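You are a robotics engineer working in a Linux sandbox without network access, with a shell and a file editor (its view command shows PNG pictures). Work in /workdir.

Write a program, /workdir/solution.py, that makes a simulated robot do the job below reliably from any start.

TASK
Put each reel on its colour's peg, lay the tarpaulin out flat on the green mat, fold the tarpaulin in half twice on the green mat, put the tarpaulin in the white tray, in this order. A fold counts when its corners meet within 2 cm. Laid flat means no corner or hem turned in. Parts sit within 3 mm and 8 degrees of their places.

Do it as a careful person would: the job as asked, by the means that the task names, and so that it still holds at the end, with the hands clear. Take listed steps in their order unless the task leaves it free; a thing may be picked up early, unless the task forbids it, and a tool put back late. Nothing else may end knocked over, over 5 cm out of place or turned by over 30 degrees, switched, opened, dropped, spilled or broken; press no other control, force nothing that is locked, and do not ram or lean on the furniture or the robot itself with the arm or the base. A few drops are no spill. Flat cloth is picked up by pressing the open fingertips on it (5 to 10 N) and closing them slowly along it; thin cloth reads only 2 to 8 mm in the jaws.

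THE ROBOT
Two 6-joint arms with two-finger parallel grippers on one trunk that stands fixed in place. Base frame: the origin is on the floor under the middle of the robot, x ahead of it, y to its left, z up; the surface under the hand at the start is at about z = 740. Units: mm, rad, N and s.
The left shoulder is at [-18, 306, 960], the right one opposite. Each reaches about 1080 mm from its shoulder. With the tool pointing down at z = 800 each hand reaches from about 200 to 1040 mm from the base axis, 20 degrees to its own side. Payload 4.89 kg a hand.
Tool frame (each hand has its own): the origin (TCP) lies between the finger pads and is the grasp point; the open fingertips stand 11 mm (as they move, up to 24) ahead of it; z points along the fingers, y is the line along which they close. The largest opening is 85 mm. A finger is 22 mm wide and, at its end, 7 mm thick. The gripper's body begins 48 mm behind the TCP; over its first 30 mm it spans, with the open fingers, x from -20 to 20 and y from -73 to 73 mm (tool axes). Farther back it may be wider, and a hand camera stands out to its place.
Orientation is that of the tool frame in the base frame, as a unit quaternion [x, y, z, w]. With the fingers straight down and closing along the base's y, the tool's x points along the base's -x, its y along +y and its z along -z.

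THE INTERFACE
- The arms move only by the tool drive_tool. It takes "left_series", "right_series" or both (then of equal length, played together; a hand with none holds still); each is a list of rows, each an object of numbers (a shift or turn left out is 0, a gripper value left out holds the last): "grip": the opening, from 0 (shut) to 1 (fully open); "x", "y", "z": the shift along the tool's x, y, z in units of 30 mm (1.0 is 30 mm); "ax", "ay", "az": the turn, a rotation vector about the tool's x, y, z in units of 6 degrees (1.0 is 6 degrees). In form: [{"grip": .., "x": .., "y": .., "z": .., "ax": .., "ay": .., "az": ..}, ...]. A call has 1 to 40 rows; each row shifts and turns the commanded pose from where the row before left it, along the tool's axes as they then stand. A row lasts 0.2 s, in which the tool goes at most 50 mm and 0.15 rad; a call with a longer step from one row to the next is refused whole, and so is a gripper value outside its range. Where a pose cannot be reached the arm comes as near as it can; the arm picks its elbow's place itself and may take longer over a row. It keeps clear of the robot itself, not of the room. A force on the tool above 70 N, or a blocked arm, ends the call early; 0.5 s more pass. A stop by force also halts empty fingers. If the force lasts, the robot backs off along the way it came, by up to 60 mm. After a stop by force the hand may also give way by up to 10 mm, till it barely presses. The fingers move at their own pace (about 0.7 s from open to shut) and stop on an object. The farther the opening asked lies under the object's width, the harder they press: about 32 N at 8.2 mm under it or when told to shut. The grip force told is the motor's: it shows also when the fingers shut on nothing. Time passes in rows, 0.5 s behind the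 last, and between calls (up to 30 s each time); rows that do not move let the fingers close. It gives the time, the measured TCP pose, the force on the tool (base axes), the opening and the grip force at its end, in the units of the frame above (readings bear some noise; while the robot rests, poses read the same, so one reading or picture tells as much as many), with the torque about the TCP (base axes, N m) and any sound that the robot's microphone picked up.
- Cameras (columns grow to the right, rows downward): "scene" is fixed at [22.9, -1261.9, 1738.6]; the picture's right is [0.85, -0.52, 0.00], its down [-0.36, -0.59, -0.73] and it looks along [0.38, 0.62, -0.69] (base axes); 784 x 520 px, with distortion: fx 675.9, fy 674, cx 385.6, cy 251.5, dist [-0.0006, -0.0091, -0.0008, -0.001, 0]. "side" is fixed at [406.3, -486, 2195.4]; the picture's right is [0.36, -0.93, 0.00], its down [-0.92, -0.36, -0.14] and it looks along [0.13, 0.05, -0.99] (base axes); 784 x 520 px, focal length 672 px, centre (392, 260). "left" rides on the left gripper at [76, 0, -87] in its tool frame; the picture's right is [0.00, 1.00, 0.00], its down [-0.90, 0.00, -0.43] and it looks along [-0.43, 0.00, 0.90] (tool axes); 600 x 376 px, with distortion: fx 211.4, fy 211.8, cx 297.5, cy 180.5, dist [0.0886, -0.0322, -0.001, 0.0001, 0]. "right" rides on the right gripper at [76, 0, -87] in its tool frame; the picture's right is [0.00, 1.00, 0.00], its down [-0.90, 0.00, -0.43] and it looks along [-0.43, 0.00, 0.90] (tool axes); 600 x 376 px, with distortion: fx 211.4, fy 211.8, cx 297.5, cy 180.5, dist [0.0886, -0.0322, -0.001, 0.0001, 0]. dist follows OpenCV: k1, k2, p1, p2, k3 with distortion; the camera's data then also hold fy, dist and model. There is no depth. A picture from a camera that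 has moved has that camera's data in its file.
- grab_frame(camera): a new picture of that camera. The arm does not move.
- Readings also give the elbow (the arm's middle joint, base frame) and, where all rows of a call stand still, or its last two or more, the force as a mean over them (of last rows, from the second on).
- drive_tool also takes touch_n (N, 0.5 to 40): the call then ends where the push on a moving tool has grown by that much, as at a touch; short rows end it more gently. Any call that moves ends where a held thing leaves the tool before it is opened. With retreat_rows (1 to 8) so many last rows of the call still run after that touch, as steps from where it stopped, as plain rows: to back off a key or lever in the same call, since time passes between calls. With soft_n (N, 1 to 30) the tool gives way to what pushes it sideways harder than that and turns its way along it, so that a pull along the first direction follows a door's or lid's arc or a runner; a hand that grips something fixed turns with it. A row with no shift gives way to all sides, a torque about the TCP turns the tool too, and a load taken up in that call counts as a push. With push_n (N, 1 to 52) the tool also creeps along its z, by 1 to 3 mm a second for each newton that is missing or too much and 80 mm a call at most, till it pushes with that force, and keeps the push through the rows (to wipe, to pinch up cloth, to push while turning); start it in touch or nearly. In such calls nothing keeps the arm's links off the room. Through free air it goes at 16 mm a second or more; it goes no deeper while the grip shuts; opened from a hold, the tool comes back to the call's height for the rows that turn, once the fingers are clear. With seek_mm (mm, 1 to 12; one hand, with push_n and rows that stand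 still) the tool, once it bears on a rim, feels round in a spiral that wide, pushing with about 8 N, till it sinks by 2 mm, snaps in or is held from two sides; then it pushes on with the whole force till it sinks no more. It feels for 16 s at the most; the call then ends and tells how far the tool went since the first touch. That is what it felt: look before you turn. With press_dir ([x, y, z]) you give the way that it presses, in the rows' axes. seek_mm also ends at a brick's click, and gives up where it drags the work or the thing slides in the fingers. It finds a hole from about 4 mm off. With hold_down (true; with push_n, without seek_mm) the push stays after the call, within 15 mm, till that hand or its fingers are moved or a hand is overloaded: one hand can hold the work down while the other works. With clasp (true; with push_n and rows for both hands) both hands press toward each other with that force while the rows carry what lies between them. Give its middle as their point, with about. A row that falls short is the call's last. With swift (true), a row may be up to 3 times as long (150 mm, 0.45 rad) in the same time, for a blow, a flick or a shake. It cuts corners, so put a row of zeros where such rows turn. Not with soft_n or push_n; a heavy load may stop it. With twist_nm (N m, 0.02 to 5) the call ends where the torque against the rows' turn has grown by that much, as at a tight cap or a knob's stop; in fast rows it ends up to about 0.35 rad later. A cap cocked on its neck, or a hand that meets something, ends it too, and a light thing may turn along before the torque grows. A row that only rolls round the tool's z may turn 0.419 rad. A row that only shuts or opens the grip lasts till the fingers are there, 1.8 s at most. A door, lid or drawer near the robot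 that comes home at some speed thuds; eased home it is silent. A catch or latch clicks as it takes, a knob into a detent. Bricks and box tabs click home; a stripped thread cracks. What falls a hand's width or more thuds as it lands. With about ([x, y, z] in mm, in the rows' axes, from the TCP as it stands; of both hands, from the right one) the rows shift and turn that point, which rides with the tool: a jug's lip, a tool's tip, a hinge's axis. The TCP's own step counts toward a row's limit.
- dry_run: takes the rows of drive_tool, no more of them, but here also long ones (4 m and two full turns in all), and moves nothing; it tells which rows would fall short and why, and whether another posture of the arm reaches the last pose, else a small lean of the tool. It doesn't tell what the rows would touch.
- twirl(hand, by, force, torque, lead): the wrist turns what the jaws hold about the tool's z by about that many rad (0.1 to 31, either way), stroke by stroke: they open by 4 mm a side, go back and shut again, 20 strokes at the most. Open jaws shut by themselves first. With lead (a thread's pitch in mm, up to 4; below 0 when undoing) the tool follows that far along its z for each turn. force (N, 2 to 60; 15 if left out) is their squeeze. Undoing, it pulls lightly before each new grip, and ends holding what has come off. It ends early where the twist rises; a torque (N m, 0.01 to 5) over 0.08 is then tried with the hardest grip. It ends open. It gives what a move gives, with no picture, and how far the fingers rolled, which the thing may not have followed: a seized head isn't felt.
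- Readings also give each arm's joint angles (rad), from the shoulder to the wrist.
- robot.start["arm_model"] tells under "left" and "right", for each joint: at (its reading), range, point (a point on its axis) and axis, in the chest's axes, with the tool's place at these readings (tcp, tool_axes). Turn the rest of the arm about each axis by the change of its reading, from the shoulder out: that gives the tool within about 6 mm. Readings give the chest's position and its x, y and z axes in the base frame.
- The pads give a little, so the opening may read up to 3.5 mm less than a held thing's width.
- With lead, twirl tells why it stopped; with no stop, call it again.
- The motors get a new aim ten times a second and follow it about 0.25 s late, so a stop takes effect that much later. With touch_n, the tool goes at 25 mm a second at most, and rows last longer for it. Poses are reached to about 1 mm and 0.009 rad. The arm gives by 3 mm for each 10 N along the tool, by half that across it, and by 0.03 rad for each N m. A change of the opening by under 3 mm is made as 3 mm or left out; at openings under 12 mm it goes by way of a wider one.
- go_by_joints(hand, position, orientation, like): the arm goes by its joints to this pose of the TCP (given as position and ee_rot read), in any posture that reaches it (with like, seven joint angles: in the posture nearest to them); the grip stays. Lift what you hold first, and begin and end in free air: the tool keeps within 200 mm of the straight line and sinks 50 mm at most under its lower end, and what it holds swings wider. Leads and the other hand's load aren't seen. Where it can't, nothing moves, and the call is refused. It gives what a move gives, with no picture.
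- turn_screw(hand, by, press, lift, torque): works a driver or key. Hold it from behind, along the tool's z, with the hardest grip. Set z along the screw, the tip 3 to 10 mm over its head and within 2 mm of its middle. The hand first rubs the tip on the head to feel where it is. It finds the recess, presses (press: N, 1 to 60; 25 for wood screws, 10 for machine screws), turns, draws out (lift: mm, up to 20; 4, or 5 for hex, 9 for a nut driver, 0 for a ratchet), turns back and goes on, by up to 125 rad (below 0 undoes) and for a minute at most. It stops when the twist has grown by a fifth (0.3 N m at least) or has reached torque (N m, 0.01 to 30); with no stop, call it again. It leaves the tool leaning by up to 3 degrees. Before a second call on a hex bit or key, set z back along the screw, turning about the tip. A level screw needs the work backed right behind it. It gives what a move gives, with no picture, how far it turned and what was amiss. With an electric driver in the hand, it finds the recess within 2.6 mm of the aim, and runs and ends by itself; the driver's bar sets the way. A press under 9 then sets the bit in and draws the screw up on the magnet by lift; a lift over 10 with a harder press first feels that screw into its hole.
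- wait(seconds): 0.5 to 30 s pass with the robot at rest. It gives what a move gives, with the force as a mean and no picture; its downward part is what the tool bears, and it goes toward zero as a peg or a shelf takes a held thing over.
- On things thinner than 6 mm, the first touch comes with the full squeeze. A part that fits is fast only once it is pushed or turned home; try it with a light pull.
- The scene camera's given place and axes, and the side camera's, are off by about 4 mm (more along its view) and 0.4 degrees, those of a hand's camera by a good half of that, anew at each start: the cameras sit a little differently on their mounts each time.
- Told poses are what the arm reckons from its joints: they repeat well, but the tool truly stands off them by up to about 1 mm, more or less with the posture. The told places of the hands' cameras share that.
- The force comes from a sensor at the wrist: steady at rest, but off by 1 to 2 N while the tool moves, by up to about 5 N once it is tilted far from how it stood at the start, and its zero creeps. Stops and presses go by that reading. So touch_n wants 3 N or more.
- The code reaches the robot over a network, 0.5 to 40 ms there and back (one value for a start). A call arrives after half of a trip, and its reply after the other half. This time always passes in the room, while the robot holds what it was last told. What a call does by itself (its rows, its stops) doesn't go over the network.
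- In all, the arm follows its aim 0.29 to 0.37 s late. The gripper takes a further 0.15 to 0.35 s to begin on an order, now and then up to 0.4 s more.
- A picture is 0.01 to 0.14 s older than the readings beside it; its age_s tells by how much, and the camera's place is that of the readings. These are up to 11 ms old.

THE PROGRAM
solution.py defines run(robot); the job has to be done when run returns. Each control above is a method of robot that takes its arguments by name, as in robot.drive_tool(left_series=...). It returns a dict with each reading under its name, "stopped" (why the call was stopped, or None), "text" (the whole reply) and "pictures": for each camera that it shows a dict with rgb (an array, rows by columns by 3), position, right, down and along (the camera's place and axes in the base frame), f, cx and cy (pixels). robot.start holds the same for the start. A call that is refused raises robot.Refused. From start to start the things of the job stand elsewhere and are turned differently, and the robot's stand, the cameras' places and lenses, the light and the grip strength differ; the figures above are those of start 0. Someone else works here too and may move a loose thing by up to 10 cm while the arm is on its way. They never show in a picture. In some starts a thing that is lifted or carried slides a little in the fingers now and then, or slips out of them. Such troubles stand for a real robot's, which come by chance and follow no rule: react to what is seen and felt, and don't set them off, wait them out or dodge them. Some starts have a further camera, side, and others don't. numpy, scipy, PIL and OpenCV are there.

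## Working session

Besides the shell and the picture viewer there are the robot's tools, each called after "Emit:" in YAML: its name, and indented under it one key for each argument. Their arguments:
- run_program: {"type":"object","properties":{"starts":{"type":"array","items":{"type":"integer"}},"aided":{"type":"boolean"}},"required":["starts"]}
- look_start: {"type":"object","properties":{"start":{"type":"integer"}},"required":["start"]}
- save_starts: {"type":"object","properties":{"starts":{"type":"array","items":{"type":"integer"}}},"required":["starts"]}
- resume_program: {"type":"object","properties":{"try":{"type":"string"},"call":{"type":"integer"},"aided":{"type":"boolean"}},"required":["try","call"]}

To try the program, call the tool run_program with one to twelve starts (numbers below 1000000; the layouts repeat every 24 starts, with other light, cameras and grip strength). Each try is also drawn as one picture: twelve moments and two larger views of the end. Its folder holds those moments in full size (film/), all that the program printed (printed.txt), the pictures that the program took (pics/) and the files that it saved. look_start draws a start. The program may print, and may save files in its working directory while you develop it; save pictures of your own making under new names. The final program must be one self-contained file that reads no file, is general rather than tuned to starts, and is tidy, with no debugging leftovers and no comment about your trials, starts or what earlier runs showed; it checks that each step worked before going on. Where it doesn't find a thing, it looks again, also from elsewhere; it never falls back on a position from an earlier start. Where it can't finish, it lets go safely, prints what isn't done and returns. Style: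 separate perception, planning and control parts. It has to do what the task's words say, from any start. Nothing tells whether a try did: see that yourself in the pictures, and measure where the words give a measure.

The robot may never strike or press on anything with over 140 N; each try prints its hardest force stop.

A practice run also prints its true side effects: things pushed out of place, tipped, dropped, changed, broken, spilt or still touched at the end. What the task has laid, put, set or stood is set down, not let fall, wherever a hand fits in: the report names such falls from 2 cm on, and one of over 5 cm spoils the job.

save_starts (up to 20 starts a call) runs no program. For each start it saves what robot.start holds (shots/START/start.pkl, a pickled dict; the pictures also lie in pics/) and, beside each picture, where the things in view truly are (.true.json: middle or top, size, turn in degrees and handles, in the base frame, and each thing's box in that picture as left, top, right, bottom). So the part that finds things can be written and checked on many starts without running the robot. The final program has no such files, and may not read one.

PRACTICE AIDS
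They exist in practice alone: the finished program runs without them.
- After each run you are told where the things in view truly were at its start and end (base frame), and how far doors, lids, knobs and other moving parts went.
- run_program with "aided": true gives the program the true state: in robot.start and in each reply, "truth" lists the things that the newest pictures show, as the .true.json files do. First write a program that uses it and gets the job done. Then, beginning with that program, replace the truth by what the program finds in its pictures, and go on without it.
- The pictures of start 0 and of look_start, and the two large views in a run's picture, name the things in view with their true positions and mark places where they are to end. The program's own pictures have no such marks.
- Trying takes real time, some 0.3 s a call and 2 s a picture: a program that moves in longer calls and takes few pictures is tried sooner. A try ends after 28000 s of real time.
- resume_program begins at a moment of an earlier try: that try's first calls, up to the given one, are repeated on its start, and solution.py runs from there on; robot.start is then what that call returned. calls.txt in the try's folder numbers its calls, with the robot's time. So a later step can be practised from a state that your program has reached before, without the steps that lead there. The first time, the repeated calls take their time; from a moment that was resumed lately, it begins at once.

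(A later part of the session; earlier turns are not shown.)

```bash
cd /workdir; cat dev/src/d_control.py
```

```text
# ======================================================================
# Control
# ======================================================================

SLIDE_FORCE = 5.0
CLOSING_ROWS = 6
RELEASE_OPENING = 26.0
UNPINCH = False
TENSION = 2.5
LAY_STEP = 18


def rows_along(starts, paths, step):
    """Rows for drive_tool that take the hands through their poses together, at most step mm a row."""
    rows = {hand: [] for hand in paths}
    now = dict(starts)
    for goals in zip(*paths.values()):
        goals = dict(zip(paths, goals))
        spins = {hand: Rotation.from_matrix(now[hand].R.T @ goal.R).as_rotvec() for hand, goal in goals.items()}
        count = max(math.ceil(max(length(goal.p - now[hand].p) / step, length(spins[hand]) / 0.141, 1))
                    for hand, goal in goals.items())
        for hand, goal in goals.items():
            axes, shift, spin = now[hand].R, (goal.p - now[hand].p) / count, spins[hand] / count
            for _ in range(count):
                values = [*(axes.T @ shift / 30), *(np.degrees(spin) / 6)]
                rows[hand].append(dict(zip(('x', 'y', 'z', 'ax', 'ay', 'az'), map(float, values))))
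                axes = axes @ turn(spin)
        now = goals
    return rows


class Rig:
    """The robot's hands and cameras."""

    def __init__(self, robot):
        self.robot = robot
        self.readings = dict(robot.start)
        self.mounts = {}
        self.space = None

    def pose(self, hand):
        return Pose(np.array(self.readings[f'{hand}_position'], float),
                    Rotation.from_quat(self.readings[f'{hand}_ee_rot']).as_matrix())

    def opening(self, hand):
        return self.readings[f'{hand}_opening']

    def force(self, hand):
        return np.array(self.readings[f'{hand}_force'], float)

    def tips(self, hand):
        pose = self.pose(hand)
        return pose.p + pose.R[:, 2] * finger_length(self.opening(hand))

    def view(self, camera):
        reply = self.robot.grab_frame(camera=camera)
        self.readings.update(reply)
        return View(camera, reply['pictures'][camera]).remounted(self.mounts.get(camera, np.zeros(6)))

    def drive(self, rows, **options):
        """Play the rows; returns why they were stopped, or None."""
        for first in range(0, len(next(iter(rows.values()))), 40):
            series = {f'{hand}_series': part[first:first + 40] for hand, part in rows.items()}
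            self.readings.update(self.robot.drive_tool(**series, **options))
            if self.readings['stopped']:
                return self.readings['stopped']
        return None

    def follow(self, paths, step=40.0, opening=None, **options):
        rows = rows_along({hand: self.pose(hand) for hand in paths}, paths, step)
        if opening is not None:
            for part in rows.values():
                part[0]['grip'] = opening / FULL_OPENING
        return self.drive(rows, **options)

    def hold_still(self, hands, rows, **options):
        return self.drive({hand: [{'x': 0.0} for _ in range(rows)] for hand in hands}, **options)

    def grip(self, hands, opening, **options):
        return self.drive({hand: [{'grip': opening / FULL_OPENING}] for hand in hands}, **options)

    def rise(self, hands, opening=None):
        """Straight up till the fingertips are clear of everything on the table."""
        heights = {hand: max(0.0, PEG_TOP_Z + 25 - self.tips(hand)[2]) for hand in hands}
        if max(heights.values()) > 8:
            self.follow({hand: [raised(self.pose(hand), heights[hand])] for hand in hands}, 25, opening)

    def travel(self, goals, opening=None):
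        """Go through free air to {hand: pose}, with the other arm out of the way."""
        routes = self.space.routes({hand: self.pose(hand) for hand in goals}, goals)
        if len(goals) == 1:
            self.make_room(*next(iter(routes.items())))
        elif min(self.space.gap(dict(zip(routes, poses))) for poses in zip(*routes.values())) < 5:
            for hand in goals:
                self.park(hand, [self.pose(other_hand(hand))])
            routes = self.space.routes({hand: self.pose(hand) for hand in goals}, goals)
        stopped = self.follow(routes, opening=opening)
        if not stopped and self.miss(goals) > 4:
            stopped = self.follow({hand: [goal] for hand, goal in goals.items()})
        if stopped or self.miss(goals) > 4:
            raise Failed(stopped or 'a hand did not get to its place')

    def miss(self, goals):
        return max(length(self.pose(hand).p - goal.p) for hand, goal in goals.items())

    def make_room(self, hand, poses, room=50):
        """Park the other arm if it is near these poses of hand."""
        other = other_hand(hand)
        idle = self.pose(other)
        if min(self.space.gap({hand: pose, other: idle}) for pose in poses) < room or idle.p[2] < TABLE_Z + 220:
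            self.park(other, poses + [self.pose(hand)])

    def park(self, hand, other_poses):
        self.rise([hand])
        now = self.pose(hand)
        goal = self.space.parking(hand, now, other_hand(hand), other_poses)
        self.follow(self.space.routes({hand: now}, {hand: goal}), opening=FULL_OPENING)

    def look(self, hands, point, height, yaw, ahead=0.0):
        """A picture of point from above, by the first of the hands that gets there, or None."""
        for hand in hands:
            pose = self.space.look_pose(hand, point, height, yaw, ahead)
            if pose:
                self.rise(HANDS)
                self.travel({hand: pose}, FULL_OPENING)
                return self.view(hand)
        return None

    def press(self, poses, opening, force):
        """Set the open fingertips on the cloth at {hand: pose} and press."""
        self.travel({hand: raised(pose, 62) for hand, pose in poses.items()}, opening)
        if self.follow({hand: [raised(pose, 5)] for hand, pose in poses.items()}, 20):
            raise Failed('a hand met something on its way down to the tarpaulin')
        self.hold_still(poses, 3, push_n=force)

    def slide(self, plan):
        if len(plan.paths) == 1:
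            self.make_room(*next(iter(plan.paths.items())))
        self.press({hand: poses[0] for hand, poses in plan.paths.items()}, SLIDE_OPENING, SLIDE_FORCE)
        paths = {hand: [Pose(at_height(pose.p, self.pose(hand).p[2]), pose.R) for pose in poses[1:]]
                 for hand, poses in plan.paths.items()}
        self.follow(paths, 16, push_n=SLIDE_FORCE)
        self.rise(paths)

    def pinch(self, plan):
        """Gather the cloth between the fingers; returns whether every hand holds it."""
        self.press({hand: raised(tips_at(spot, plan.axes[hand], plan.opening), 11 * abs(plan.axes[hand][2, 0]))
                    for hand, spot in plan.spots.items()}, plan.opening, plan.force)
        openings = np.linspace(plan.opening, 0, CLOSING_ROWS + 1)[1:]
        rows = [{'grip': float(opening / FULL_OPENING), 'x': 0.001} for opening in openings] + [{'x': 0.0}] * 3
        self.drive({hand: rows for hand in plan.spots}, push_n=plan.force)
        return self.holds_cloth(plan.spots)

    def holds_cloth(self, hands):
        return all(self.opening(hand) > 1.2 for hand in hands)

    def unpinch(self, plan):
        """Spread the gathered cloth out again and let go of it."""
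        rows = [{'grip': float(opening / FULL_OPENING), 'x': 0.001}
                for opening in np.linspace(0, plan.opening, 6)[1:]] + [{'x': 0.0}] * 3
        self.drive({hand: rows for hand in plan.spots}, push_n=SLIDE_FORCE)
        self.rise(plan.spots)

    def tauten(self, spots):
        """Move the hands apart till the cloth between them is taut; returns the shift of each."""
        middle = np.mean(list(spots.values()), 0)
        outward = {hand: unit(spot - middle) for hand, spot in spots.items()}
        starts = {hand: self.pose(hand) for hand in spots}
        shift = 0.0
        while shift < 7 and -np.mean([self.force(hand) @ way for hand, way in outward.items()]) < TENSION:
            shift += 1.0
            self.follow({hand: [Pose(start.p + shift * outward[hand], start.R)] for hand, start in starts.items()})
        return {hand: shift * way for hand, way in outward.items()}

    def carry(self, paths):
        stopped = self.follow(paths, LAY_STEP)
        if stopped or not self.holds_cloth(paths):
            raise Failed(stopped or 'the tarpaulin slipped out of the fingers')

    def tent(self, plan):
        """Lift the pinched cloth a little and draw it taut; returns the paths for the rest of the track."""
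        paths = {hand: track_poses(at_height(self.tips(hand), spot[2]), self.pose(hand).R, plan.direction, plan.track)
                 for hand, spot in plan.spots.items()}
        if self.follow({hand: path[:1] for hand, path in paths.items()}, LAY_STEP) or not self.holds_cloth(paths):
            return None
        shifts = self.tauten(plan.spots) if len(paths) > 1 else {hand: 0 for hand in paths}
        return {hand: [Pose(pose.p + shifts[hand], pose.R) for pose in path[1:]] for hand, path in paths.items()}

    def put_back(self, plan):
        """Lower the pinched cloth to where it was taken, and let go of it."""
        self.follow({hand: [raised(self.pose(hand), MAT_Z + 12 - self.tips(hand)[2])] for hand in plan.spots}, 15)
        self.grip(plan.spots, plan.opening)
        self.rise(plan.spots)

    def lay(self, plan, paths):
        """Carry the pinched cloth along the paths, and let it slip out of the fingers at their end."""
        if len(paths) > 1:
            self.carry({hand: path[:2] for hand, path in paths.items()})
            self.carry({hand: path[2:] for hand, path in paths.items()})
        else:
            self.carry(paths)
        if UNPINCH and len(paths) == 1:
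            self.hold_still(paths, 3, push_n=SLIDE_FORCE)
            return self.unpinch(plan)
        self.grip(paths, RELEASE_OPENING)
        self.follow({hand: [Pose(path[-1].p - 70 * path[-1].R[:, 2], path[-1].R)] for hand, path in paths.items()}, 15)

    def take_reel(self, hand, pose, opening=REEL_OPENING):
        """Come down on the reel, grip it and lift it."""
        above = raised(pose, REEL_CARRY_Z - MAT_Z - REEL_HEIGHT / 2)
        self.travel({hand: above}, opening)
        if not self.follow({hand: [pose]}, 12, touch_n=8):
            self.grip([hand], REEL_GRIP)
        gripped = self.holds_reel(hand)
        if not gripped:
            self.grip([hand], opening)
        if self.follow({hand: [above]}, 20) or not self.holds_reel(hand):
            raise Failed('it slipped out of the fingers' if gripped else 'the fingers missed it')

    def holds_reel(self, hand):
        return REEL_HEIGHT - 2.5 < self.opening(hand) < 2 * REEL_RADIUS + 3

    def holds_reel_by_its_ends(self, hand):
        return self.opening(hand) < REEL_HEIGHT + 1

    def seat_reel(self, hand, pose):
        """Lower the reel over the peg, feeling for it if need be; returns whether it went all the way down."""
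        above = Pose(at_height(pose.p, self.pose(hand).p[2]), pose.R)
        self.travel({hand: above})
        self.follow({hand: [above]})
        for attempt in range(4):
            self.follow({hand: [raised(pose, -3)]}, 5, touch_n=4 + attempt)
            left = self.pose(hand).p[2] - pose.p[2]
            if left < 4 or not self.holds_reel(hand):
                return left < 4
            if attempt == 1 and left > PEG_TOP_Z - TRAY_FLOOR_Z - 4:
                self.hold_still([hand], 3, push_n=6, seek_mm=4, press_dir=list(-pose.R[2]))
        return False

    def set_down(self, hand, pose=None):
        """Lower what the hand holds, over pose if one is given, till it touches; let go and rise."""
        if pose:
            self.travel({hand: Pose(at_height(pose.p, self.pose(hand).p[2]), pose.R)})
            self.follow({hand: [raised(pose, 12)]}, 15)
        self.follow({hand: [raised(self.pose(hand), MAT_Z - self.tips(hand)[2])]}, 6, touch_n=3)
        self.grip([hand], REEL_RELEASE + 6)
        self.rise([hand])


def other_hand(hand):
    return HANDS[1 - HANDS.index(hand)]
```

```bash
cd /workdir; cat dev/src/e_job.py; cat dev/src/z_harness.py
```

```text
# ======================================================================
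# The job
# ======================================================================

FLAT = 10.0


class Job:
    """The steps of the job, each checked before the next begins."""

    def __init__(self, robot):
        self.rig = Rig(robot)
        self.space = self.hands = self.tray = self.pegs = self.sheet = None
        self.reels = {}
        self.seated = set()
        self.folds_done = 0

    def steps(self):
        return ([('finding the mat, the tray and the reels', self.survey)]
                + [(f'the {colour} reel on its peg', lambda colour=colour: self.put_on_peg(colour))
                   for colour in COLOURS]
                + [('laying the tarpaulin out', self.lay_out), ('the first fold', self.fold),
                   ('the second fold', self.fold), ('the tarpaulin in the tray', self.stow)])

    # ---- looking

    def search(self, find, point, height, what, yaw=None):
        """Look down at point, and then from places around it, till find(view) gives something."""
        mat = self.space.mat
        yaw = mat.angle if yaw is None else yaw
        for a, b, rise in ((0, 0, 1.0), (-60, 40, 1.15), (60, -60, 1.15), (0, -140, 1.3), (-120, 0, 1.3)):
            spot = at_height(point + a * mat.u + b * mat.v, MAT_Z)
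            view = self.rig.look(self.hands, spot, rise * height, yaw, ahead=0.19 * height)
            found = None if view is None else find(view)
            if found is not None:
                return found
        raise Failed(f'{what} was not found')

    def survey(self):
        start = self.rig.robot.start
        views = [View(camera, picture) for camera, picture in start['pictures'].items()]
        found = find_mat(views) or find_mat(views + [self.rig.view(camera) for camera in start['pictures']])
        if not found:
            raise Failed('the mat was not found')
        self.space = self.rig.space = Workspace(start, *found)
        self.hands = self.space.hands_near(self.space.mat.centre)

        def overview(view):
            found = find_mat([view])
            pegs = found and find_pegs(view, found[0].grown(330))
            tray = pegs and find_tray(view, pegs)
            return (view, found, pegs, tray) if tray else None

        self.rig.make_room(self.hands[0], [self.rig.pose(self.hands[0])], 400)
        view, found, self.pegs, self.tray = self.search(overview, self.space.mat.centre, 470, 'the tray')
        self.space = self.rig.space = Workspace(start, *found)
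        self.tarp = found[1]
        self.note_reels(view, self.space.mat.grown(120))
        for hand in self.hands[::-1]:
            if not self.calibrate(hand):
                self.locate_tray()
                self.calibrate(hand)

    def locate_tray(self):
        near = self.tray.outline.at(-70, 0)

        def tray_and_pegs(view):
            pegs = find_pegs(view, Rect(near, self.space.mat.angle, (600, 500)))
            tray = pegs and find_tray(view, pegs)
            return (tray, pegs) if tray else None

        self.tray, self.pegs = self.search(tray_and_pegs, near, 340, 'the tray')

    def note_reels(self, view, area):
        for colour in set(COLOURS) - self.seated:
            place = find_reel(view, area, colour, self.pegs)
            if place is not None:
                self.reels[colour] = place

    def calibrate(self, hand):
        """Learn how the hand's camera sits on its mount, from the pegs' discs seen from four sides."""
        facing = bearing(self.tray.outline.centre - self.space.arms[hand].base)
        sightings = []
        for yaw in facing + np.radians([135, 45, -45, -135]):
            view = self.rig.look([hand], min(self.pegs.values(), key=heading(yaw).dot), 175, yaw)
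            for colour in COLOURS if view else ():
                disc = find_round_top(view, at_height(self.pegs[colour], TRAY_FLOOR_Z), colour, DISC_RADIUS, 20)
                if disc:
                    sightings.append((view, colour, *disc))
        fit = fit_mount(sightings)
        if fit:
            self.rig.mounts[hand] = fit[0]
            self.pegs.update(fit[1])
        return bool(fit)

    # ---- the reels

    def put_on_peg(self, colour):
        for _ in range(8):
            try:
                square, centre = self.inspect_reel(colour)
                plan = centre is not None and self.reel_plan(colour)
                if plan:
                    return self.carry_reel(colour, plan)
                self.rescue(colour, square, centre is not None)
            except Failed as failure:
                print(f'The {colour} reel: {failure}.')
                self.reels.pop(colour, None)
                self.rig.rise(HANDS)
        raise Failed(f'the {colour} reel could not be put on its peg')

    def reel_plan(self, colour):
        """The plan for taking the reel straight to its peg, or None."""
        if self.tray.outline.margin(self.reels[colour]) > 0:
            return None
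        others = [place for name, place in self.reels.items() if name != colour]
        return plan_reel(self.space, self.hands, self.reels[colour], self.pegs[colour], others, self.tray)

    def inspect_reel(self, colour):
        """Look at the reel from close by; returns the square it covers, and its centre if it stands upright."""
        mat = self.space.mat

        def reel_in(view):
            self.note_reels(view, Rect(mat.at(60, -90), mat.angle, (520, 900)))
            return self.reels.get(colour)

        if colour not in self.reels:
            self.search(reel_in, mat.at(0, -130), 470, 'it')
        for _ in range(3):
            guess, plan = at_height(self.reels[colour], MAT_Z + REEL_HEIGHT), self.reel_plan(colour)
            view = self.rig.look([plan.hand] if plan else self.hands, guess, 145, plan.yaw if plan else mat.angle)
            if view is None:
                raise Failed('no hand gets near it')
            del self.reels[colour]
            self.note_reels(view, Rect(guess, 0.0, (280, 280)))
            top = find_round_top(view, guess, colour, REEL_RADIUS, 20)
            square = None if top else find_fallen_reel(view, guess, colour, self.pegs, self.seated)
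            top = top or square and find_circle(view, at_height(square.centre, guess[2] + 1), REEL_RADIUS)
            if top:
                self.reels[colour] = centre = at_height(top[0], MAT_Z + REEL_HEIGHT / 2)
                return Rect(centre, 0.0, (2 * REEL_RADIUS,) * 2), centre
            if square:
                self.reels[colour] = square.centre
                if apart(square.centre, guess) < 12:
                    return square, None
            if colour not in self.reels:
                break
        raise Failed('it is no longer where it was seen')

    def rescue(self, colour, square, upright):
        """Bring a reel that is far off, in the tray or on its side to the middle of the mat, and stand it up."""
        rig = self.rig
        columns = [(peg, REEL_RADIUS if name in self.seated else PEG_RADIUS) for name, peg in self.pegs.items()]
        columns += [(place, REEL_RADIUS + 3) for name, place in self.reels.items() if name != colour]
        plan = plan_rescue(self.space, self.hands, square, upright, columns, self.tray)
        if plan is None:
            raise Failed('the fingers cannot get round it')
        hand, pose = plan.hand, rescue_pose(plan.place, plan.yaw, plan.lean)
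        rig.take_reel(hand, plan.pick, plan.opening)
        if not upright and not plan.lean:
            if rig.holds_reel_by_its_ends(hand):
                quarter = math.copysign(math.pi / 2, wrap(self.space.arms[hand].facing(pose) - plan.yaw))
                rig.set_down(hand, rescue_pose(plan.place, plan.yaw + quarter))
                rig.take_reel(hand, pose)
            rig.travel({hand: Pose(at_height(pose.p, rig.pose(hand).p[2]), pose.R)})
            pose = rescue_pose(plan.place, plan.yaw, TIPPING_LEAN)
        rig.set_down(hand, pose)
        self.reels[colour] = plan.place

    def carry_reel(self, colour, plan):
        rig = self.rig
        pick = reel_pose(self.reels[colour], plan.pick_axes)
        rig.take_reel(plan.hand, pick)
        try:
            self.seat(colour, plan)
        except Failed:
            if rig.holds_reel(plan.hand):
                rig.rise([plan.hand])
                rig.set_down(plan.hand, pick)
                self.locate_tray()
            raise
        self.seated.add(colour)
        del self.reels[colour]

    def seat(self, colour, plan):
        rig, peg = self.rig, at_height(self.pegs[colour], TRAY_FLOOR_Z)
        rig.travel({plan.hand: camera_over(peg, reel_pose(at_height(peg, REEL_CARRY_Z), plan.place_axes))})
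        disc = find_round_top(rig.view(plan.hand), peg, colour, DISC_RADIUS, 20)
        if not disc:
            raise Failed('its peg is not where it was seen')
        self.pegs[colour] = peg = disc[0]
        if not rig.seat_reel(plan.hand, reel_pose(peg + REEL_HEIGHT / 2 * UP, plan.place_axes)):
            raise Failed('it did not go down over the peg')
        rig.grip([plan.hand], REEL_RELEASE)
        rig.rise([plan.hand])
        if not reel_is_seated(rig.view(plan.hand), peg, colour):
            raise Failed('it is not seen on its peg')

    # ---- the tarpaulin

    def measure(self, expected):
        """Look at the tarpaulin as a whole."""
        def whole_sheet(view):
            sheet = find_sheet(view, expected, MAT_Z + 1.5 * 2 ** self.folds_done)
            return sheet if sheet and view.project(sheet.rect.grown(8).corners() + MAT_Z * UP)[1].all() else None

        depth = np.ptp(self.space.mat.local(expected.corners())[:, 0])
        self.sheet = self.search(whole_sheet, expected.centre, 1.15 * depth + 85, 'the tarpaulin')

    def slide(self, plan):
        if not plan:
            raise Failed('the hands cannot reach the tarpaulin where they would have to')
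        self.rig.slide(plan)
        self.measure(plan.result)

    def arrange(self):
        """Smooth and move the sheet till it lies flat on the mat where both hands can fold it; returns that plan."""
        mat = self.space.mat
        for _ in range(12):
            size = (self.sheet.rect.size[0], TARP_SIZE[0]) if self.folds_done else TARP_SIZE
            short = slack(self.sheet.corners, size).max(1) * (1 - self.folds_done, 1)
            on_mat = mat.margin(self.sheet.corners) > 2
            stretch = short.max() > FLAT and plan_stretch(self.space, self.sheet, size, short.argmax())
            fold = on_mat and short.max() <= FLAT and plan_fold(self.space, self.sheet, self.folds_done)
            if fold:
                return fold
            if not stretch:
                place = place_for_fold(self.space, self.sheet.rect, self.folds_done)
            self.slide(stretch or place and plan_pull(self.space, self.sheet.rect, place))
        raise Failed('it does not lie flat on the mat')

    def lay_out(self):
        mat = self.space.mat
        expected = Rect(self.tarp, mat.angle + math.pi / 2, TARP_SIZE)
        sheet = self.search(lambda view: find_sheet(view, expected, MAT_Z), mat.at(0, MAT_SIZE[1] / 2 - 40), 480,
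                            'the tarpaulin')
        edge = sheet.corners[0] - sheet.corners[3]
        inward = left_of(unit(edge))
        rect = Rect((sheet.corners[0] + sheet.corners[3] + inward * TARP_SIZE[0]) / 2, bearing(inward), TARP_SIZE)
        place = place_for_fold(self.space, rect, 0)
        self.slide(place and plan_pull(self.space, rect, place))
        self.arrange()

    def corner_gaps(self, plan):
        """How far apart the corners would come to lie, judged from the lifted fold; None if they are not seen."""
        rig = self.rig
        tips = {hand: at_height(rig.tips(hand), MAT_Z + 1 + self.folds_done) for hand in HANDS}
        along = unit(tips['left'] - tips['right'])
        spread = self.sheet.rect.size[1] / 2 - plan.opening / 2 - 0.8 * plan.track[0][1]
        gaps = []
        for hand, outward in zip(HANDS, (along, -along)):
            view = rig.view(hand)
            corners = [find_corner(view, tips[hand] + 18 * outward + spread * side, unit(outward + side))
                       for side in (plan.direction, -plan.direction)]
            if any(corner is None for corner in corners):
                return None
            gaps.append([(corners[1] - corners[0]) @ along,
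                         np.diff([abs((corner - tips[hand]) @ left_of(along)) for corner in corners])[0]])
        return np.array(gaps)

    def good_tent(self, gaps, attempt):
        return gaps is not None and np.linalg.norm(gaps, axis=1).max() < 14

    def fold(self):
        for attempt in range(6):
            plan = self.arrange()
            if self.rig.pinch(plan):
                paths = self.rig.tent(plan)
                if paths and self.good_tent(self.corner_gaps(plan), attempt):
                    self.rig.lay(plan, paths)
                    self.folds_done += 1
                    return self.measure(plan.result)
                self.rig.put_back(plan)
            else:
                self.rig.unpinch(plan)
            self.measure(self.sheet.rect)
        raise Failed('the hands got no even hold of the tarpaulin')

    def stow(self):
        pass

    def let_go(self):
        """Set down whatever is held, and take both hands away."""
        if self.space is None:
            return
        for hand in HANDS:
            if 1.2 < self.rig.opening(hand) < REEL_RELEASE - 4:
                self.rig.set_down(hand)
        for hand in HANDS:
            self.rig.park(hand, [self.rig.pose(other_hand(hand))])


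def run(robot):
    job = Job(robot)
    steps = job.steps()
    for number, (_, step) in enumerate(steps):
        try:
            step()
        except (Failed, robot.Refused) as failure:
            print(f'Stopped: {failure}.')
            print('Not done: ' + '; '.join(name for name, _ in steps[number:]) + '.')
            break
    else:
        print('Done.')
    job.let_go()


# ---------------------------------------------------------------- dev harness
import time as _time, traceback as _tb, pickle as _pk
np.set_printoptions(precision=1, suppress=True, linewidth=200)
_STARTS = [(555,-81),(559,399),(459,456),(562,486),(453,476),(442,472),(488,478),(481,432),(565,346),(635,371),(571,491),(631,499),(443,407),(504,473),(480,364),(618,452),(569,317),(485,430),(555,294),(427,363),(548,463),(434,354),(480,447),(593,432)]
def log(*a):
    with open('log.txt', 'a') as f: print(*a, file=f)
class _Robot:
    def __init__(s, r):
        s.r = r; s.start = r.start; s.Refused = r.Refused; s.truth = r.start.get('truth'); s.n = 0; s.t0 = _time.time(); s.clock = 0
    def __getattr__(s, k):
        f = getattr(s.r, k)
        def call(**kw):
            s.n += 1
            r = f(**kw)
            s.clock = r.get('clock', s.clock)
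            if r.get('truth'): s.truth = r['truth']
            hs = [h for h in HANDS if f'{h}_series' in kw]
            if k == 'grab_frame': log(f'  #{s.n} grab {kw["camera"]}')
            else: log(f'  #{s.n} t{s.clock} r{_time.time()-s.t0:.0f} {len(kw[hs[0]+"_series"]) if hs else k} rows', {a: b for a, b in kw.items() if 'series' not in a}, *[(h[0], r[h+'_position'], r[h+'_force'], r[h+'_opening']) for h in hs], ('STOP ' + r['stopped'][:150]) if r.get('stopped') else '')
            return r
        return call
    def thing(s, name):
        return next((t for t in s.truth or [] if t['name'] == name), None)
def _tarp(R, tag):
    t = R.thing('tarpaulin')
    if not t: return
    c = np.array(t['own_corners'])
    g = {f'{i}{j}': (c[i]-c[j]).round().astype(int).tolist() for i in range(4) for j in range(i+1, 4) if np.linalg.norm(c[i]-c[j]) < 100}
    log('TARP', tag, c.astype(int).tolist(), 'top', t['top_z'], 'open', t['lies_open'], g, 'MAX', round(max([np.linalg.norm(v) for v in g.values()] + [0]), 1))
def _after(cls, name, fn):
    old = getattr(cls, name)
    def new(self, *a, **k):
        r = old(self, *a, **k); fn(self, r, *a, **k); return r
    setattr(cls, name, new)
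def _before(cls, name, fn):
    old = getattr(cls, name)
    def new(self, *a, **k):
        fn(self, *a, **k); return old(self, *a, **k)
    setattr(cls, name, new)
def _rect(r): return f'[{r.centre[:2]} {math.degrees(r.angle):.1f} {r.size}]'
def _m(job, r, exp):
    log('SHEET', job.folds_done, _rect(job.sheet.rect), 'exp', _rect(exp), job.sheet.corners[:, :2].round().astype(int).tolist(), f'fill {job.sheet.fill:.3f}')
    _tarp(job.rig.robot, f'f{job.folds_done}')
_after(Job, 'measure', _m)
_after(Job, 'survey', lambda j, r: log('SURVEY mat', _rect(j.space.mat), 'limit', round(j.space.limit), 'bay', _rect(j.tray.bay), 'tray', _rect(j.tray.outline), {k: v[:2] for k, v in j.reels.items()}))
_after(Job, 'calibrate', lambda j, r, h: log('CALIB', h, j.rig.mounts.get(h), {k: v[:2] for k, v in j.pegs.items()}))
def _tk(rig, hand, pose, opening=None):
    t = [x['centre'] for x in rig.robot.truth or [] if 'reel' in x['name'] and apart(x['centre'], pose.p) < 20]
    log('TAKE', hand, pose.p, np.degrees(yaw_and_lean(pose.R)[0]).round(), 'true', t)
_before(Rig, 'take_reel', _tk)
_after(Rig, 'seat_reel', lambda rig, r, hand, pose: log('SEAT', r, pose.p, rig.pose(hand).p - pose.p))
_before(Rig, 'slide', lambda rig, p: log('SLIDE', {h: (q[0].p[:2], q[-1].p[:2]) for h, q in p.paths.items()}, _rect(p.result)))
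def _pn(rig, r, p):
    log('PINCH', r, {h: (p.spots[h][:2], round(math.degrees(yaw_and_lean(p.axes[h])[0])), (yaw_and_lean(p.axes[h])[1][:2]*10).round(), rig.opening(h), rig.tips(h) - p.spots[h]) for h in p.spots}, 'dir', round(math.degrees(bearing(p.direction)), 1), np.array(p.track)[[2, -1], 0])
    rig.last_plan = p
_after(Rig, 'pinch', _pn)
WATCH = False
def _true_gaps(rig, plan):
    t = rig.robot.thing('tarpaulin')
    if not t: return None
    c = np.array(t['own_corners'], float)
    tips = {h: rig.tips(h) for h in HANDS}
    along = unit(at_height(tips['left'] - tips['right'], 0)); d = left_of(along) * math.copysign(1, left_of(along) @ plan.direction)
    return [((x - tips['right']) @ along, (x - tips['right']) @ d, x[2] - MAT_Z) for x in c]
def _cg(job, r, plan):
    tg = _true_gaps(job.rig, plan)
    log('TENT', job.folds_done, 'seen', None if r is None else r.round(1).tolist(), 'true', None if tg is None else np.array(tg).round(1).tolist(), 'span', round(apart(job.rig.tips('left'), job.rig.tips('right')), 1), 'open', [job.rig.opening(h) for h in HANDS])
_after(Job, 'corner_gaps', _cg)
def _cr(rig, r, paths):
    if WATCH and len(next(iter(paths.values()))) > 1:
        rig.view('scene'); _tarp(rig.robot, 'hang' if len(next(iter(paths.values()))) == 2 else 'down')
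_after(Rig, 'carry', _cr)
_before(Job, 'rescue', lambda j, c, sq, up: log('RESCUE', c, _rect(sq), up))
_after(Rig, 'press', lambda rig, r, poses, o, f: log('PRESS', o, f, {h[0]: (rig.force(h), (rig.pose(h).R.T @ rig.readings[h + '_torque'] * 1000).round(), round(rig.tips(h)[2] - MAT_Z, 1), round(1000 * rig.pose(h).R[2, 1])) for h in poses}))
_after(Rig, 'tauten', lambda rig, r, spots: log('TAUT', length(r['left']), rig.force('left'), rig.force('right')))
_print = print
def print(*a, **k):
    _print(*a, **k)
    if 'file' not in k: log('PRINT', *a)
_run = run
def run(robot):
    k = min(range(24), key=lambda i: apart(_STARTS[i], robot.start['left_position']))
    v = variant(k); globals().update(v)
    log('LAYOUT', k, v, _time.strftime('%H:%M:%S'))
    R = _Robot(robot)
    try: (globals().get('experiment') or _run)(R)
    except Exception: log('CRASH', _tb.format_exc()); _print('CRASH')
    log('END', _time.strftime('%H:%M:%S'), R.clock)
```

```bash
cd /workdir; cat dev/src/b_perception.py
```

```text
# ======================================================================
# Perception
# ======================================================================

Blob = namedtuple('Blob', 'centre area outline surround')
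Tray = namedtuple('Tray', 'outline bay')
Sheet = namedtuple('Sheet', 'rect corners outline fill')


def greenness(rgb):
    return (rgb[..., 1] - np.maximum(rgb[..., 0], rgb[..., 2])) / rgb.max(-1)


class View:
    """One picture with the geometry of its camera."""

    def __init__(self, camera, picture):
        self.rgb = np.asarray(picture['rgb'], np.float32) / 255
        self.position = np.array(picture['position'], float)
        self.axes = np.array([picture['right'], picture['down'], picture['along']], float)
        self.matrix = np.array([[picture['f'], 0, picture['cx']],
                                [0, picture.get('fy', picture['f']), picture['cy']],
                                [0, 0, 1]], float)
        self.distortion = np.array(picture.get('dist', np.zeros(5)), float)
        self.finger_slope = 0.12 if camera in HANDS else math.inf
        coarse = cv2.resize(self.rgb, None, fx=0.25, fy=0.25, interpolation=cv2.INTER_AREA) + 1e-3
        mat = coarse[greenness(coarse) > 0.12]
        self.mat_brightness = float(np.percentile(mat[:, 1], 65)) if len(mat) > 400 else 0.31
        self.mat_greenness = float(np.median(greenness(mat))) if len(mat) > 400 else 0.28

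    def remounted(self, mount):
        """This view with its camera shifted (mm) and turned (mrad) along its own axes."""
        view = copy.copy(self)
        view.position = self.position + mount[:3] @ self.axes
        view.axes = turn(mount[3:] / 1000) @ self.axes
        return view

    def project(self, points):
        """Pixels of the points, and whether each is in the picture and clear of the fingers."""
        local = (points - self.position) @ self.axes.T
        depth = np.maximum(local[..., 2], 1e-3)
        x, y = np.clip(local[..., 0] / depth, -2, 2), np.clip(local[..., 1] / depth, -2, 2)
        k1, k2, p1, p2, k3 = self.distortion
        r2 = x * x + y * y
        radial = 1 + r2 * (k1 + r2 * (k2 + r2 * k3))
        bent = np.stack([x * radial + 2 * p1 * x * y + p2 * (r2 + 2 * x * x),
                         y * radial + 2 * p2 * x * y + p1 * (r2 + 2 * y * y)], -1)
        pixels = bent * self.matrix.diagonal()[:2] + self.matrix[:2, 2]
        inside = np.all((pixels > 1) & (pixels < np.array(self.rgb.shape[1::-1]) - 2), -1)
        return pixels, inside & (r2 < 2.4) & (y < self.finger_slope)

    def sample(self, points):
        """Colours at a grid of points, and whether each point is seen."""
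        pixels, seen = self.project(points)
        colours = cv2.remap(self.rgb, np.float32(pixels), None, cv2.INTER_CUBIC)
        return np.clip(colours, 1e-3, 1), seen

    def on_plane(self, pixels, z):
        flat = cv2.undistortPointsIter(np.float64(pixels).reshape(-1, 1, 2), self.matrix, self.distortion,
                                       None, None, (cv2.TERM_CRITERIA_COUNT, 20, 0)).reshape(-1, 2)
        rays = np.column_stack([flat, np.ones(len(flat))]) @ self.axes
        return self.position + rays * ((z - self.position[2]) / rays[:, 2])[:, None]


class TopView:
    """A view laid out on a level plane, in cells of step mm."""

    def __init__(self, view, area, z, step=1.0):
        a, b = (np.arange(-half, half, step) for half in area.size / 2)
        self.area, self.z, self.step, self.eye = area, z, step, view.position
        self.mat_greenness = view.mat_greenness
        self.points = area.at(a[:, None, None], b[None, :, None], z)
        colours, self.seen = view.sample(self.points)
        self.rgb = cv2.GaussianBlur(colours, (0, 0), 0.8) / view.mat_brightness

    def mask(self, colour):
        red, green, blue = np.moveaxis(self.rgb, -1, 0)
        bright = self.rgb.max(-1)
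        saturation = 1 - self.rgb.min(-1) / bright
        if colour == 'green':
            found = (greenness(self.rgb) > 0.12) & (green - red > 0.27 * bright) & (bright > 0.3)
        elif colour == 'vivid green':
            found = (greenness(self.rgb) > self.mat_greenness + 0.1) & (bright > 0.45)
        elif colour == 'blue':
            found = (blue - green > 0.11 * bright) & (blue - red > 0.2 * bright) & (bright < 2.2)
        elif colour == 'red':
            found = red - np.maximum(green, blue) > 0.5 * bright
        elif colour == 'yellow':
            found = (np.minimum(red, green) - blue > 0.42 * bright) & (red > 0.85 * green)
        else:
            found = (bright < 0.68) & (saturation < 0.33)
        return found & self.seen

    def columns(self, columns):
        """The cells in which upright cylinders, each (place, radius, top), show."""
        covered = np.zeros(self.seen.shape, np.uint8)
        for place, radius, top in columns:
            for z in np.arange(TRAY_FLOOR_Z, top + 1, 2.0):
                scale = (self.eye[2] - self.z) / (self.eye[2] - z)
                cell = (self.area.local(self.eye + scale * (place - self.eye)) + self.area.size / 2) / self.step
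                cv2.circle(covered, (round(cell[1]), round(cell[0])), round(radius * scale / self.step), 1, -1)
        return covered > 0

    def blobs(self, mask, least_area, gap=3.0, speck=3.0):
        """The patches of mask, largest first, with gaps closed and specks removed."""
        mask = np.uint8(mask)
        for operation, size in ((cv2.MORPH_CLOSE, gap), (cv2.MORPH_OPEN, speck)):
            mask = cv2.morphologyEx(mask, operation, self._disc(size))
        found = []
        for contour in cv2.findContours(mask, cv2.RETR_EXTERNAL, cv2.CHAIN_APPROX_NONE)[0]:
            if cv2.contourArea(contour) * self.step ** 2 < least_area:
                continue
            inside = cv2.drawContours(np.zeros_like(mask), [contour], 0, 1, -1)
            ring = (cv2.dilate(inside, self._disc(14)) > cv2.dilate(inside, self._disc(6))) & self.seen
            found.append(Blob(centre=self.points[inside > 0].mean(0),
                              area=inside.sum() * self.step ** 2,
                              outline=self.points[contour[:, 0, 1], contour[:, 0, 0]],
                              surround=np.median(self.rgb[ring].min(-1)) if ring.any() else 0.0))
        return sorted(found, key=lambda blob: -blob.area)

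    def _disc(self, diameter):
        cells = 2 * int(diameter / self.step / 2) + 1
        return cv2.getStructuringElement(cv2.MORPH_ELLIPSE, (cells, cells))


def find_mat(views):
    """The mat, with v pointing to the end at which the tarpaulin lies, and the tarpaulin's middle."""
    tops = [TopView(view, Rect((600, 0), 0.0, (1400, 2200)), MAT_Z, 3.0) for view in views]
    green = tops[0].blobs(np.any([top.mask('green') for top in tops], 0), 50000, gap=15, speck=30)
    blue = tops[0].blobs(np.any([top.mask('blue') for top in tops], 0), 15000, speck=15)
    if not green or not blue:
        return None
    seen = Rect.around(green[0].outline)
    tarp = min(blue, key=lambda blob: apart(blob.centre, seen.centre) / blob.area).centre
    seen = seen.facing(-left_of(tarp - seen.centre))
    a, b = seen.local(green[0].outline).T
    near, far = (np.median(a[side * a > seen.size[0] / 2 - 25]) for side in (-1, 1))
    end = np.median(b[b < 25 - seen.size[1] / 2])
    return Rect(seen.at((near + far) / 2, end + MAT_SIZE[1] / 2), seen.angle, MAT_SIZE), tarp


def shades(colour):
    return ('vivid green', 'green') if colour == 'green' else (colour,)


def round_patches(view, area, colour, z, ignored=()):
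    """Patches of this colour, apart from the ignored columns, that have about the size of a reel or a peg's disc."""
    top = TopView(view, area, z, 1.5)
    masks = [top.mask(shade) & ~top.columns(ignored) for shade in shades(colour)]
    patches = [patch for mask in masks for patch in top.blobs(mask, 220 if ignored else 350, gap=7, speck=8)]
    return [patch for patch in patches if patch.area < 2400 and Rect.around(patch.outline).size.max() < 75]


def find_pegs(view, area):
    """Rough places of the pegs: patches on white, one of each colour, that make an even row."""
    patches = [[patch.centre for patch in round_patches(view, area, colour, TRAY_FLOOR_Z + 4) if patch.surround > 1.1]
               for colour in COLOURS]

    def unevenness(places):
        places = np.array(places)
        along = places @ np.linalg.svd(places - places.mean(0))[2][0]
        steps = np.diff(places[np.argsort(along)], axis=0)
        return np.linalg.norm(steps - steps.mean(0), axis=1).max() + abs(length(steps.mean(0)) - TRAY_SIZE[1] / 4.25)

    row = min(itertools.product(*patches), key=unevenness, default=None)
    return dict(zip(COLOURS, row)) if row and unevenness(row) < 25 else None


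def peg_columns(peg, margin):
    return [(peg, DISC_RADIUS + margin, TRAY_FLOOR_Z), (peg, PEG_RADIUS + margin, PEG_TOP_Z)]


def find_reel(view, area, colour, pegs):
    """Rough place of the reel of this colour, if it is seen off its peg."""
    patches = round_patches(view, area, colour, MAT_Z + REEL_HEIGHT / 2, peg_columns(pegs[colour], 5))
    best = max(patches, key=lambda patch: patch.area ** 1.5 / Rect.around(patch.outline).size.max() ** 2, default=None)
    return None if best is None else best.centre


def find_fallen_reel(view, guess, colour, pegs, seated):
    """The square that a reel on its side shows from above, or None; pegs may hide a part of it."""
    top = TopView(view, Rect(guess, 0.0, (110, 110)), MAT_Z + REEL_RADIUS + 4)
    hidden = top.columns(peg_columns(pegs[colour], 1.5) + [(peg, PEG_RADIUS, PEG_TOP_Z) for peg in pegs.values()]
                         + [(pegs[name], REEL_RADIUS, TRAY_FLOOR_Z + REEL_HEIGHT) for name in seated])
    cells = np.stack(np.meshgrid(*[np.arange(-28.0, 29)] * 2, [0.0], indexing='ij'), -1)[:, :, 0]
    fits = []
    for shade, angle in itertools.product(shades(colour), np.radians(np.arange(0, 90, 3))):
        own = cv2.morphologyEx(np.uint8(top.mask(shade)), cv2.MORPH_CLOSE, np.ones((5, 5))) * 2.0 - 1
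        outside = np.abs(Rect((0, 0), angle, (0, 0)).local(cells)).max(-1) - (REEL_RADIUS + REEL_HEIGHT / 2) / 2
        square = np.clip(-outside, -1, 1) * (outside < 4)
        votes = np.where(hidden, 0.0, own)
        score = cv2.filter2D(votes, -1, np.maximum(square, 0)) + cv2.filter2D(np.maximum(votes, 0), -1, 2 * np.minimum(square, 0))
        best = np.unravel_index(score.argmax(), score.shape)
        fits.append((score[best], top.points[best], angle))
    score, centre, angle = max(fits, key=lambda fit: fit[0])
    return Rect(centre, angle, (2 * REEL_RADIUS,) * 2) if score > 170 else None


def find_circle(view, guess, radius):
    """Centre and rim pixels of a level circle that lies within a few mm of guess, or None."""
    angles = np.linspace(0, 2 * math.pi, 72, endpoint=False)
    spokes = np.array([heading(angle) for angle in angles])
    centre = guess
    for slack in (6.0, 2.5):
        radii = np.arange(radius - slack, radius + slack, 0.1)
        points = centre + spokes[:, None] * radii[None, :, None]
        colours, seen = view.sample(points)
        edges = np.linalg.norm(gaussian_filter1d(colours, 6, axis=1, order=1, mode='nearest'), axis=-1)
        rim = points[np.arange(len(angles)), edges.argmax(1)][seen.all(1)]
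        if len(rim) < 50:
            return None
        fit = least_squares(lambda c, rim=rim: np.linalg.norm(rim[:, :2] - c[:2], axis=1) - c[2],
                            [*centre[:2], radius], loss='cauchy', f_scale=0.3)
        centre = at_height(fit.x, guess[2])
    on_rim = abs(fit.fun) < 0.7
    if on_rim.sum() < 42 or abs(fit.x[2] - radius) > 1.3:
        return None
    return centre, view.project(rim[on_rim])[0]


def find_round_top(view, guess, colour, radius, reach):
    """Like find_circle, for a round face of this colour within reach of guess."""
    patches = round_patches(view, Rect(guess, 0.0, (2 * reach + 60,) * 2), colour, guess[2])
    patch = min(patches, key=lambda patch: apart(patch.centre, guess), default=None)
    if patch is None or apart(patch.centre, guess) > reach:
        return None
    return find_circle(view, patch.centre, radius)


def fit_mount(sightings):
    """The camera's error on its mount that makes views of the same discs agree, and the discs' places.

    Each sighting is (view, colour, rough centre, rim pixels). Returns None if they are too few or disagree.
    """
    if len({id(sighting[0]) for sighting in sightings}) < 3:
        return None
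    rough = {colour: centre[:2] for _, colour, centre, _ in sightings}
    colours = list(rough)

    def misfit(x):
        centres = dict(zip(colours, x[7:].reshape(-1, 2)))
        rims = [np.linalg.norm(view.remounted(x[:6]).on_plane(pixels, TRAY_FLOOR_Z)[:, :2] - centres[colour], axis=1)
                - x[6] for view, colour, _, pixels in sightings]
        return np.concatenate(rims + [x[:3] / 2, x[3:6] / 4])

    x = least_squares(misfit, np.concatenate([np.zeros(6), [DISC_RADIUS], *rough.values()])).x
    if np.std(misfit(x)) > 0.8:
        return None
    return x[:6], {colour: at_height(centre, TRAY_FLOOR_Z) for colour, centre in zip(colours, x[7:].reshape(-1, 2))}


def reel_is_seated(view, peg, colour):
    """Whether, seen from aslant, the reel shows beyond its disc just as far as a seated one does."""
    away = unit(at_height(peg - view.position, 0.0))
    slope = apart(peg, view.position) / (view.position[2] - TRAY_FLOOR_Z - REEL_HEIGHT)
    shares = []
    for height in (REEL_HEIGHT, REEL_HEIGHT + 14 / slope):
        far_side = Rect(peg + away * (REEL_RADIUS - 5), bearing(away), (4, 12))
        shares.append(TopView(view, far_side, TRAY_FLOOR_Z + height).mask(colour).mean())
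    return shares[0] > 0.5 > shares[1]


def find_tray(view, pegs):
    """The tray, which extends from the row of pegs to the side that is white."""
    places = np.array([at_height(place, 0.0) for place in pegs.values()])
    middle = places.mean(0)
    row = np.linalg.svd(places - middle)[2][0]

    def whiteness(way):
        top = TopView(view, Rect(middle + 100 * way, bearing(way), (80, 140)), TRAY_FLOOR_Z, 4.0)
        return np.median(top.rgb[top.seen].min(-1)) if top.seen.any() else 0.0

    way = max((left_of(row), -left_of(row)), key=whiteness)
    if whiteness(way) < 1.2:
        return None
    return Tray(Rect(middle + PEGS_TO_TRAY * way, bearing(way), TRAY_SIZE),
                Rect(middle + PEGS_TO_BAY * way, bearing(way), BAY_SIZE))


def corner_of(outline, outward):
    """Where the two edges meet that form the outline's corner in the direction outward."""
    reach = outline @ outward
    tip = outline[reach > reach.max() - 1].mean(0)
    offsets = outline - tip
    near = abs(np.linalg.norm(offsets, axis=1) - 20) < 14
    edges = [outline[near & (side * offsets @ left_of(outward) > 0), :2] for side in (-1, 1)]
    if min(map(len, edges)) < 8:
        return tip
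    normals = [np.linalg.svd(edge - edge.mean(0))[2][1] for edge in edges]
    meeting = np.linalg.lstsq(normals, [normal @ edge.mean(0) for normal, edge in zip(normals, edges)], rcond=None)[0]
    return at_height(meeting, tip[2]) if apart(meeting, tip) < 7 else tip


def find_sheet(view, expected, z):
    """The tarpaulin near the expected rectangle, with its axes named as those of that rectangle."""
    top = TopView(view, expected.grown(170), z)
    patches = top.blobs(top.mask('blue'), 6000, gap=5, speck=0)
    if not patches:
        return None
    outline = patches[0].outline
    rect = Rect.around(outline).facing(expected.u)
    corners = np.array([corner_of(outline, heading(rect.angle + (2 * k - 3) * math.pi / 4)) for k in range(4)])
    along_u = (corners[1] + corners[2] - corners[0] - corners[3]) / 2
    along_v = (corners[2] + corners[3] - corners[0] - corners[1]) / 2
    rect = Rect(corners.mean(0), bearing(along_u - left_of(along_v)), (length(along_u), length(along_v)))
    return Sheet(rect, corners, outline, patches[0].area / rect.size.prod())


def find_corner(view, guess, outward):
    """The corner of the tarpaulin that lies near guess beside the shut fingers, or None."""
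    view = copy.copy(view)
    view.finger_slope = 0.5
    top = TopView(view, Rect(guess, 0.0, (130, 130)), guess[2], 0.7)
    patches = top.blobs(top.mask('blue'), 500, gap=3, speck=0)
    corner = corner_of(patches[0].outline, outward) if patches else None
    return corner if patches and apart(corner, guess) < 45 else None
```

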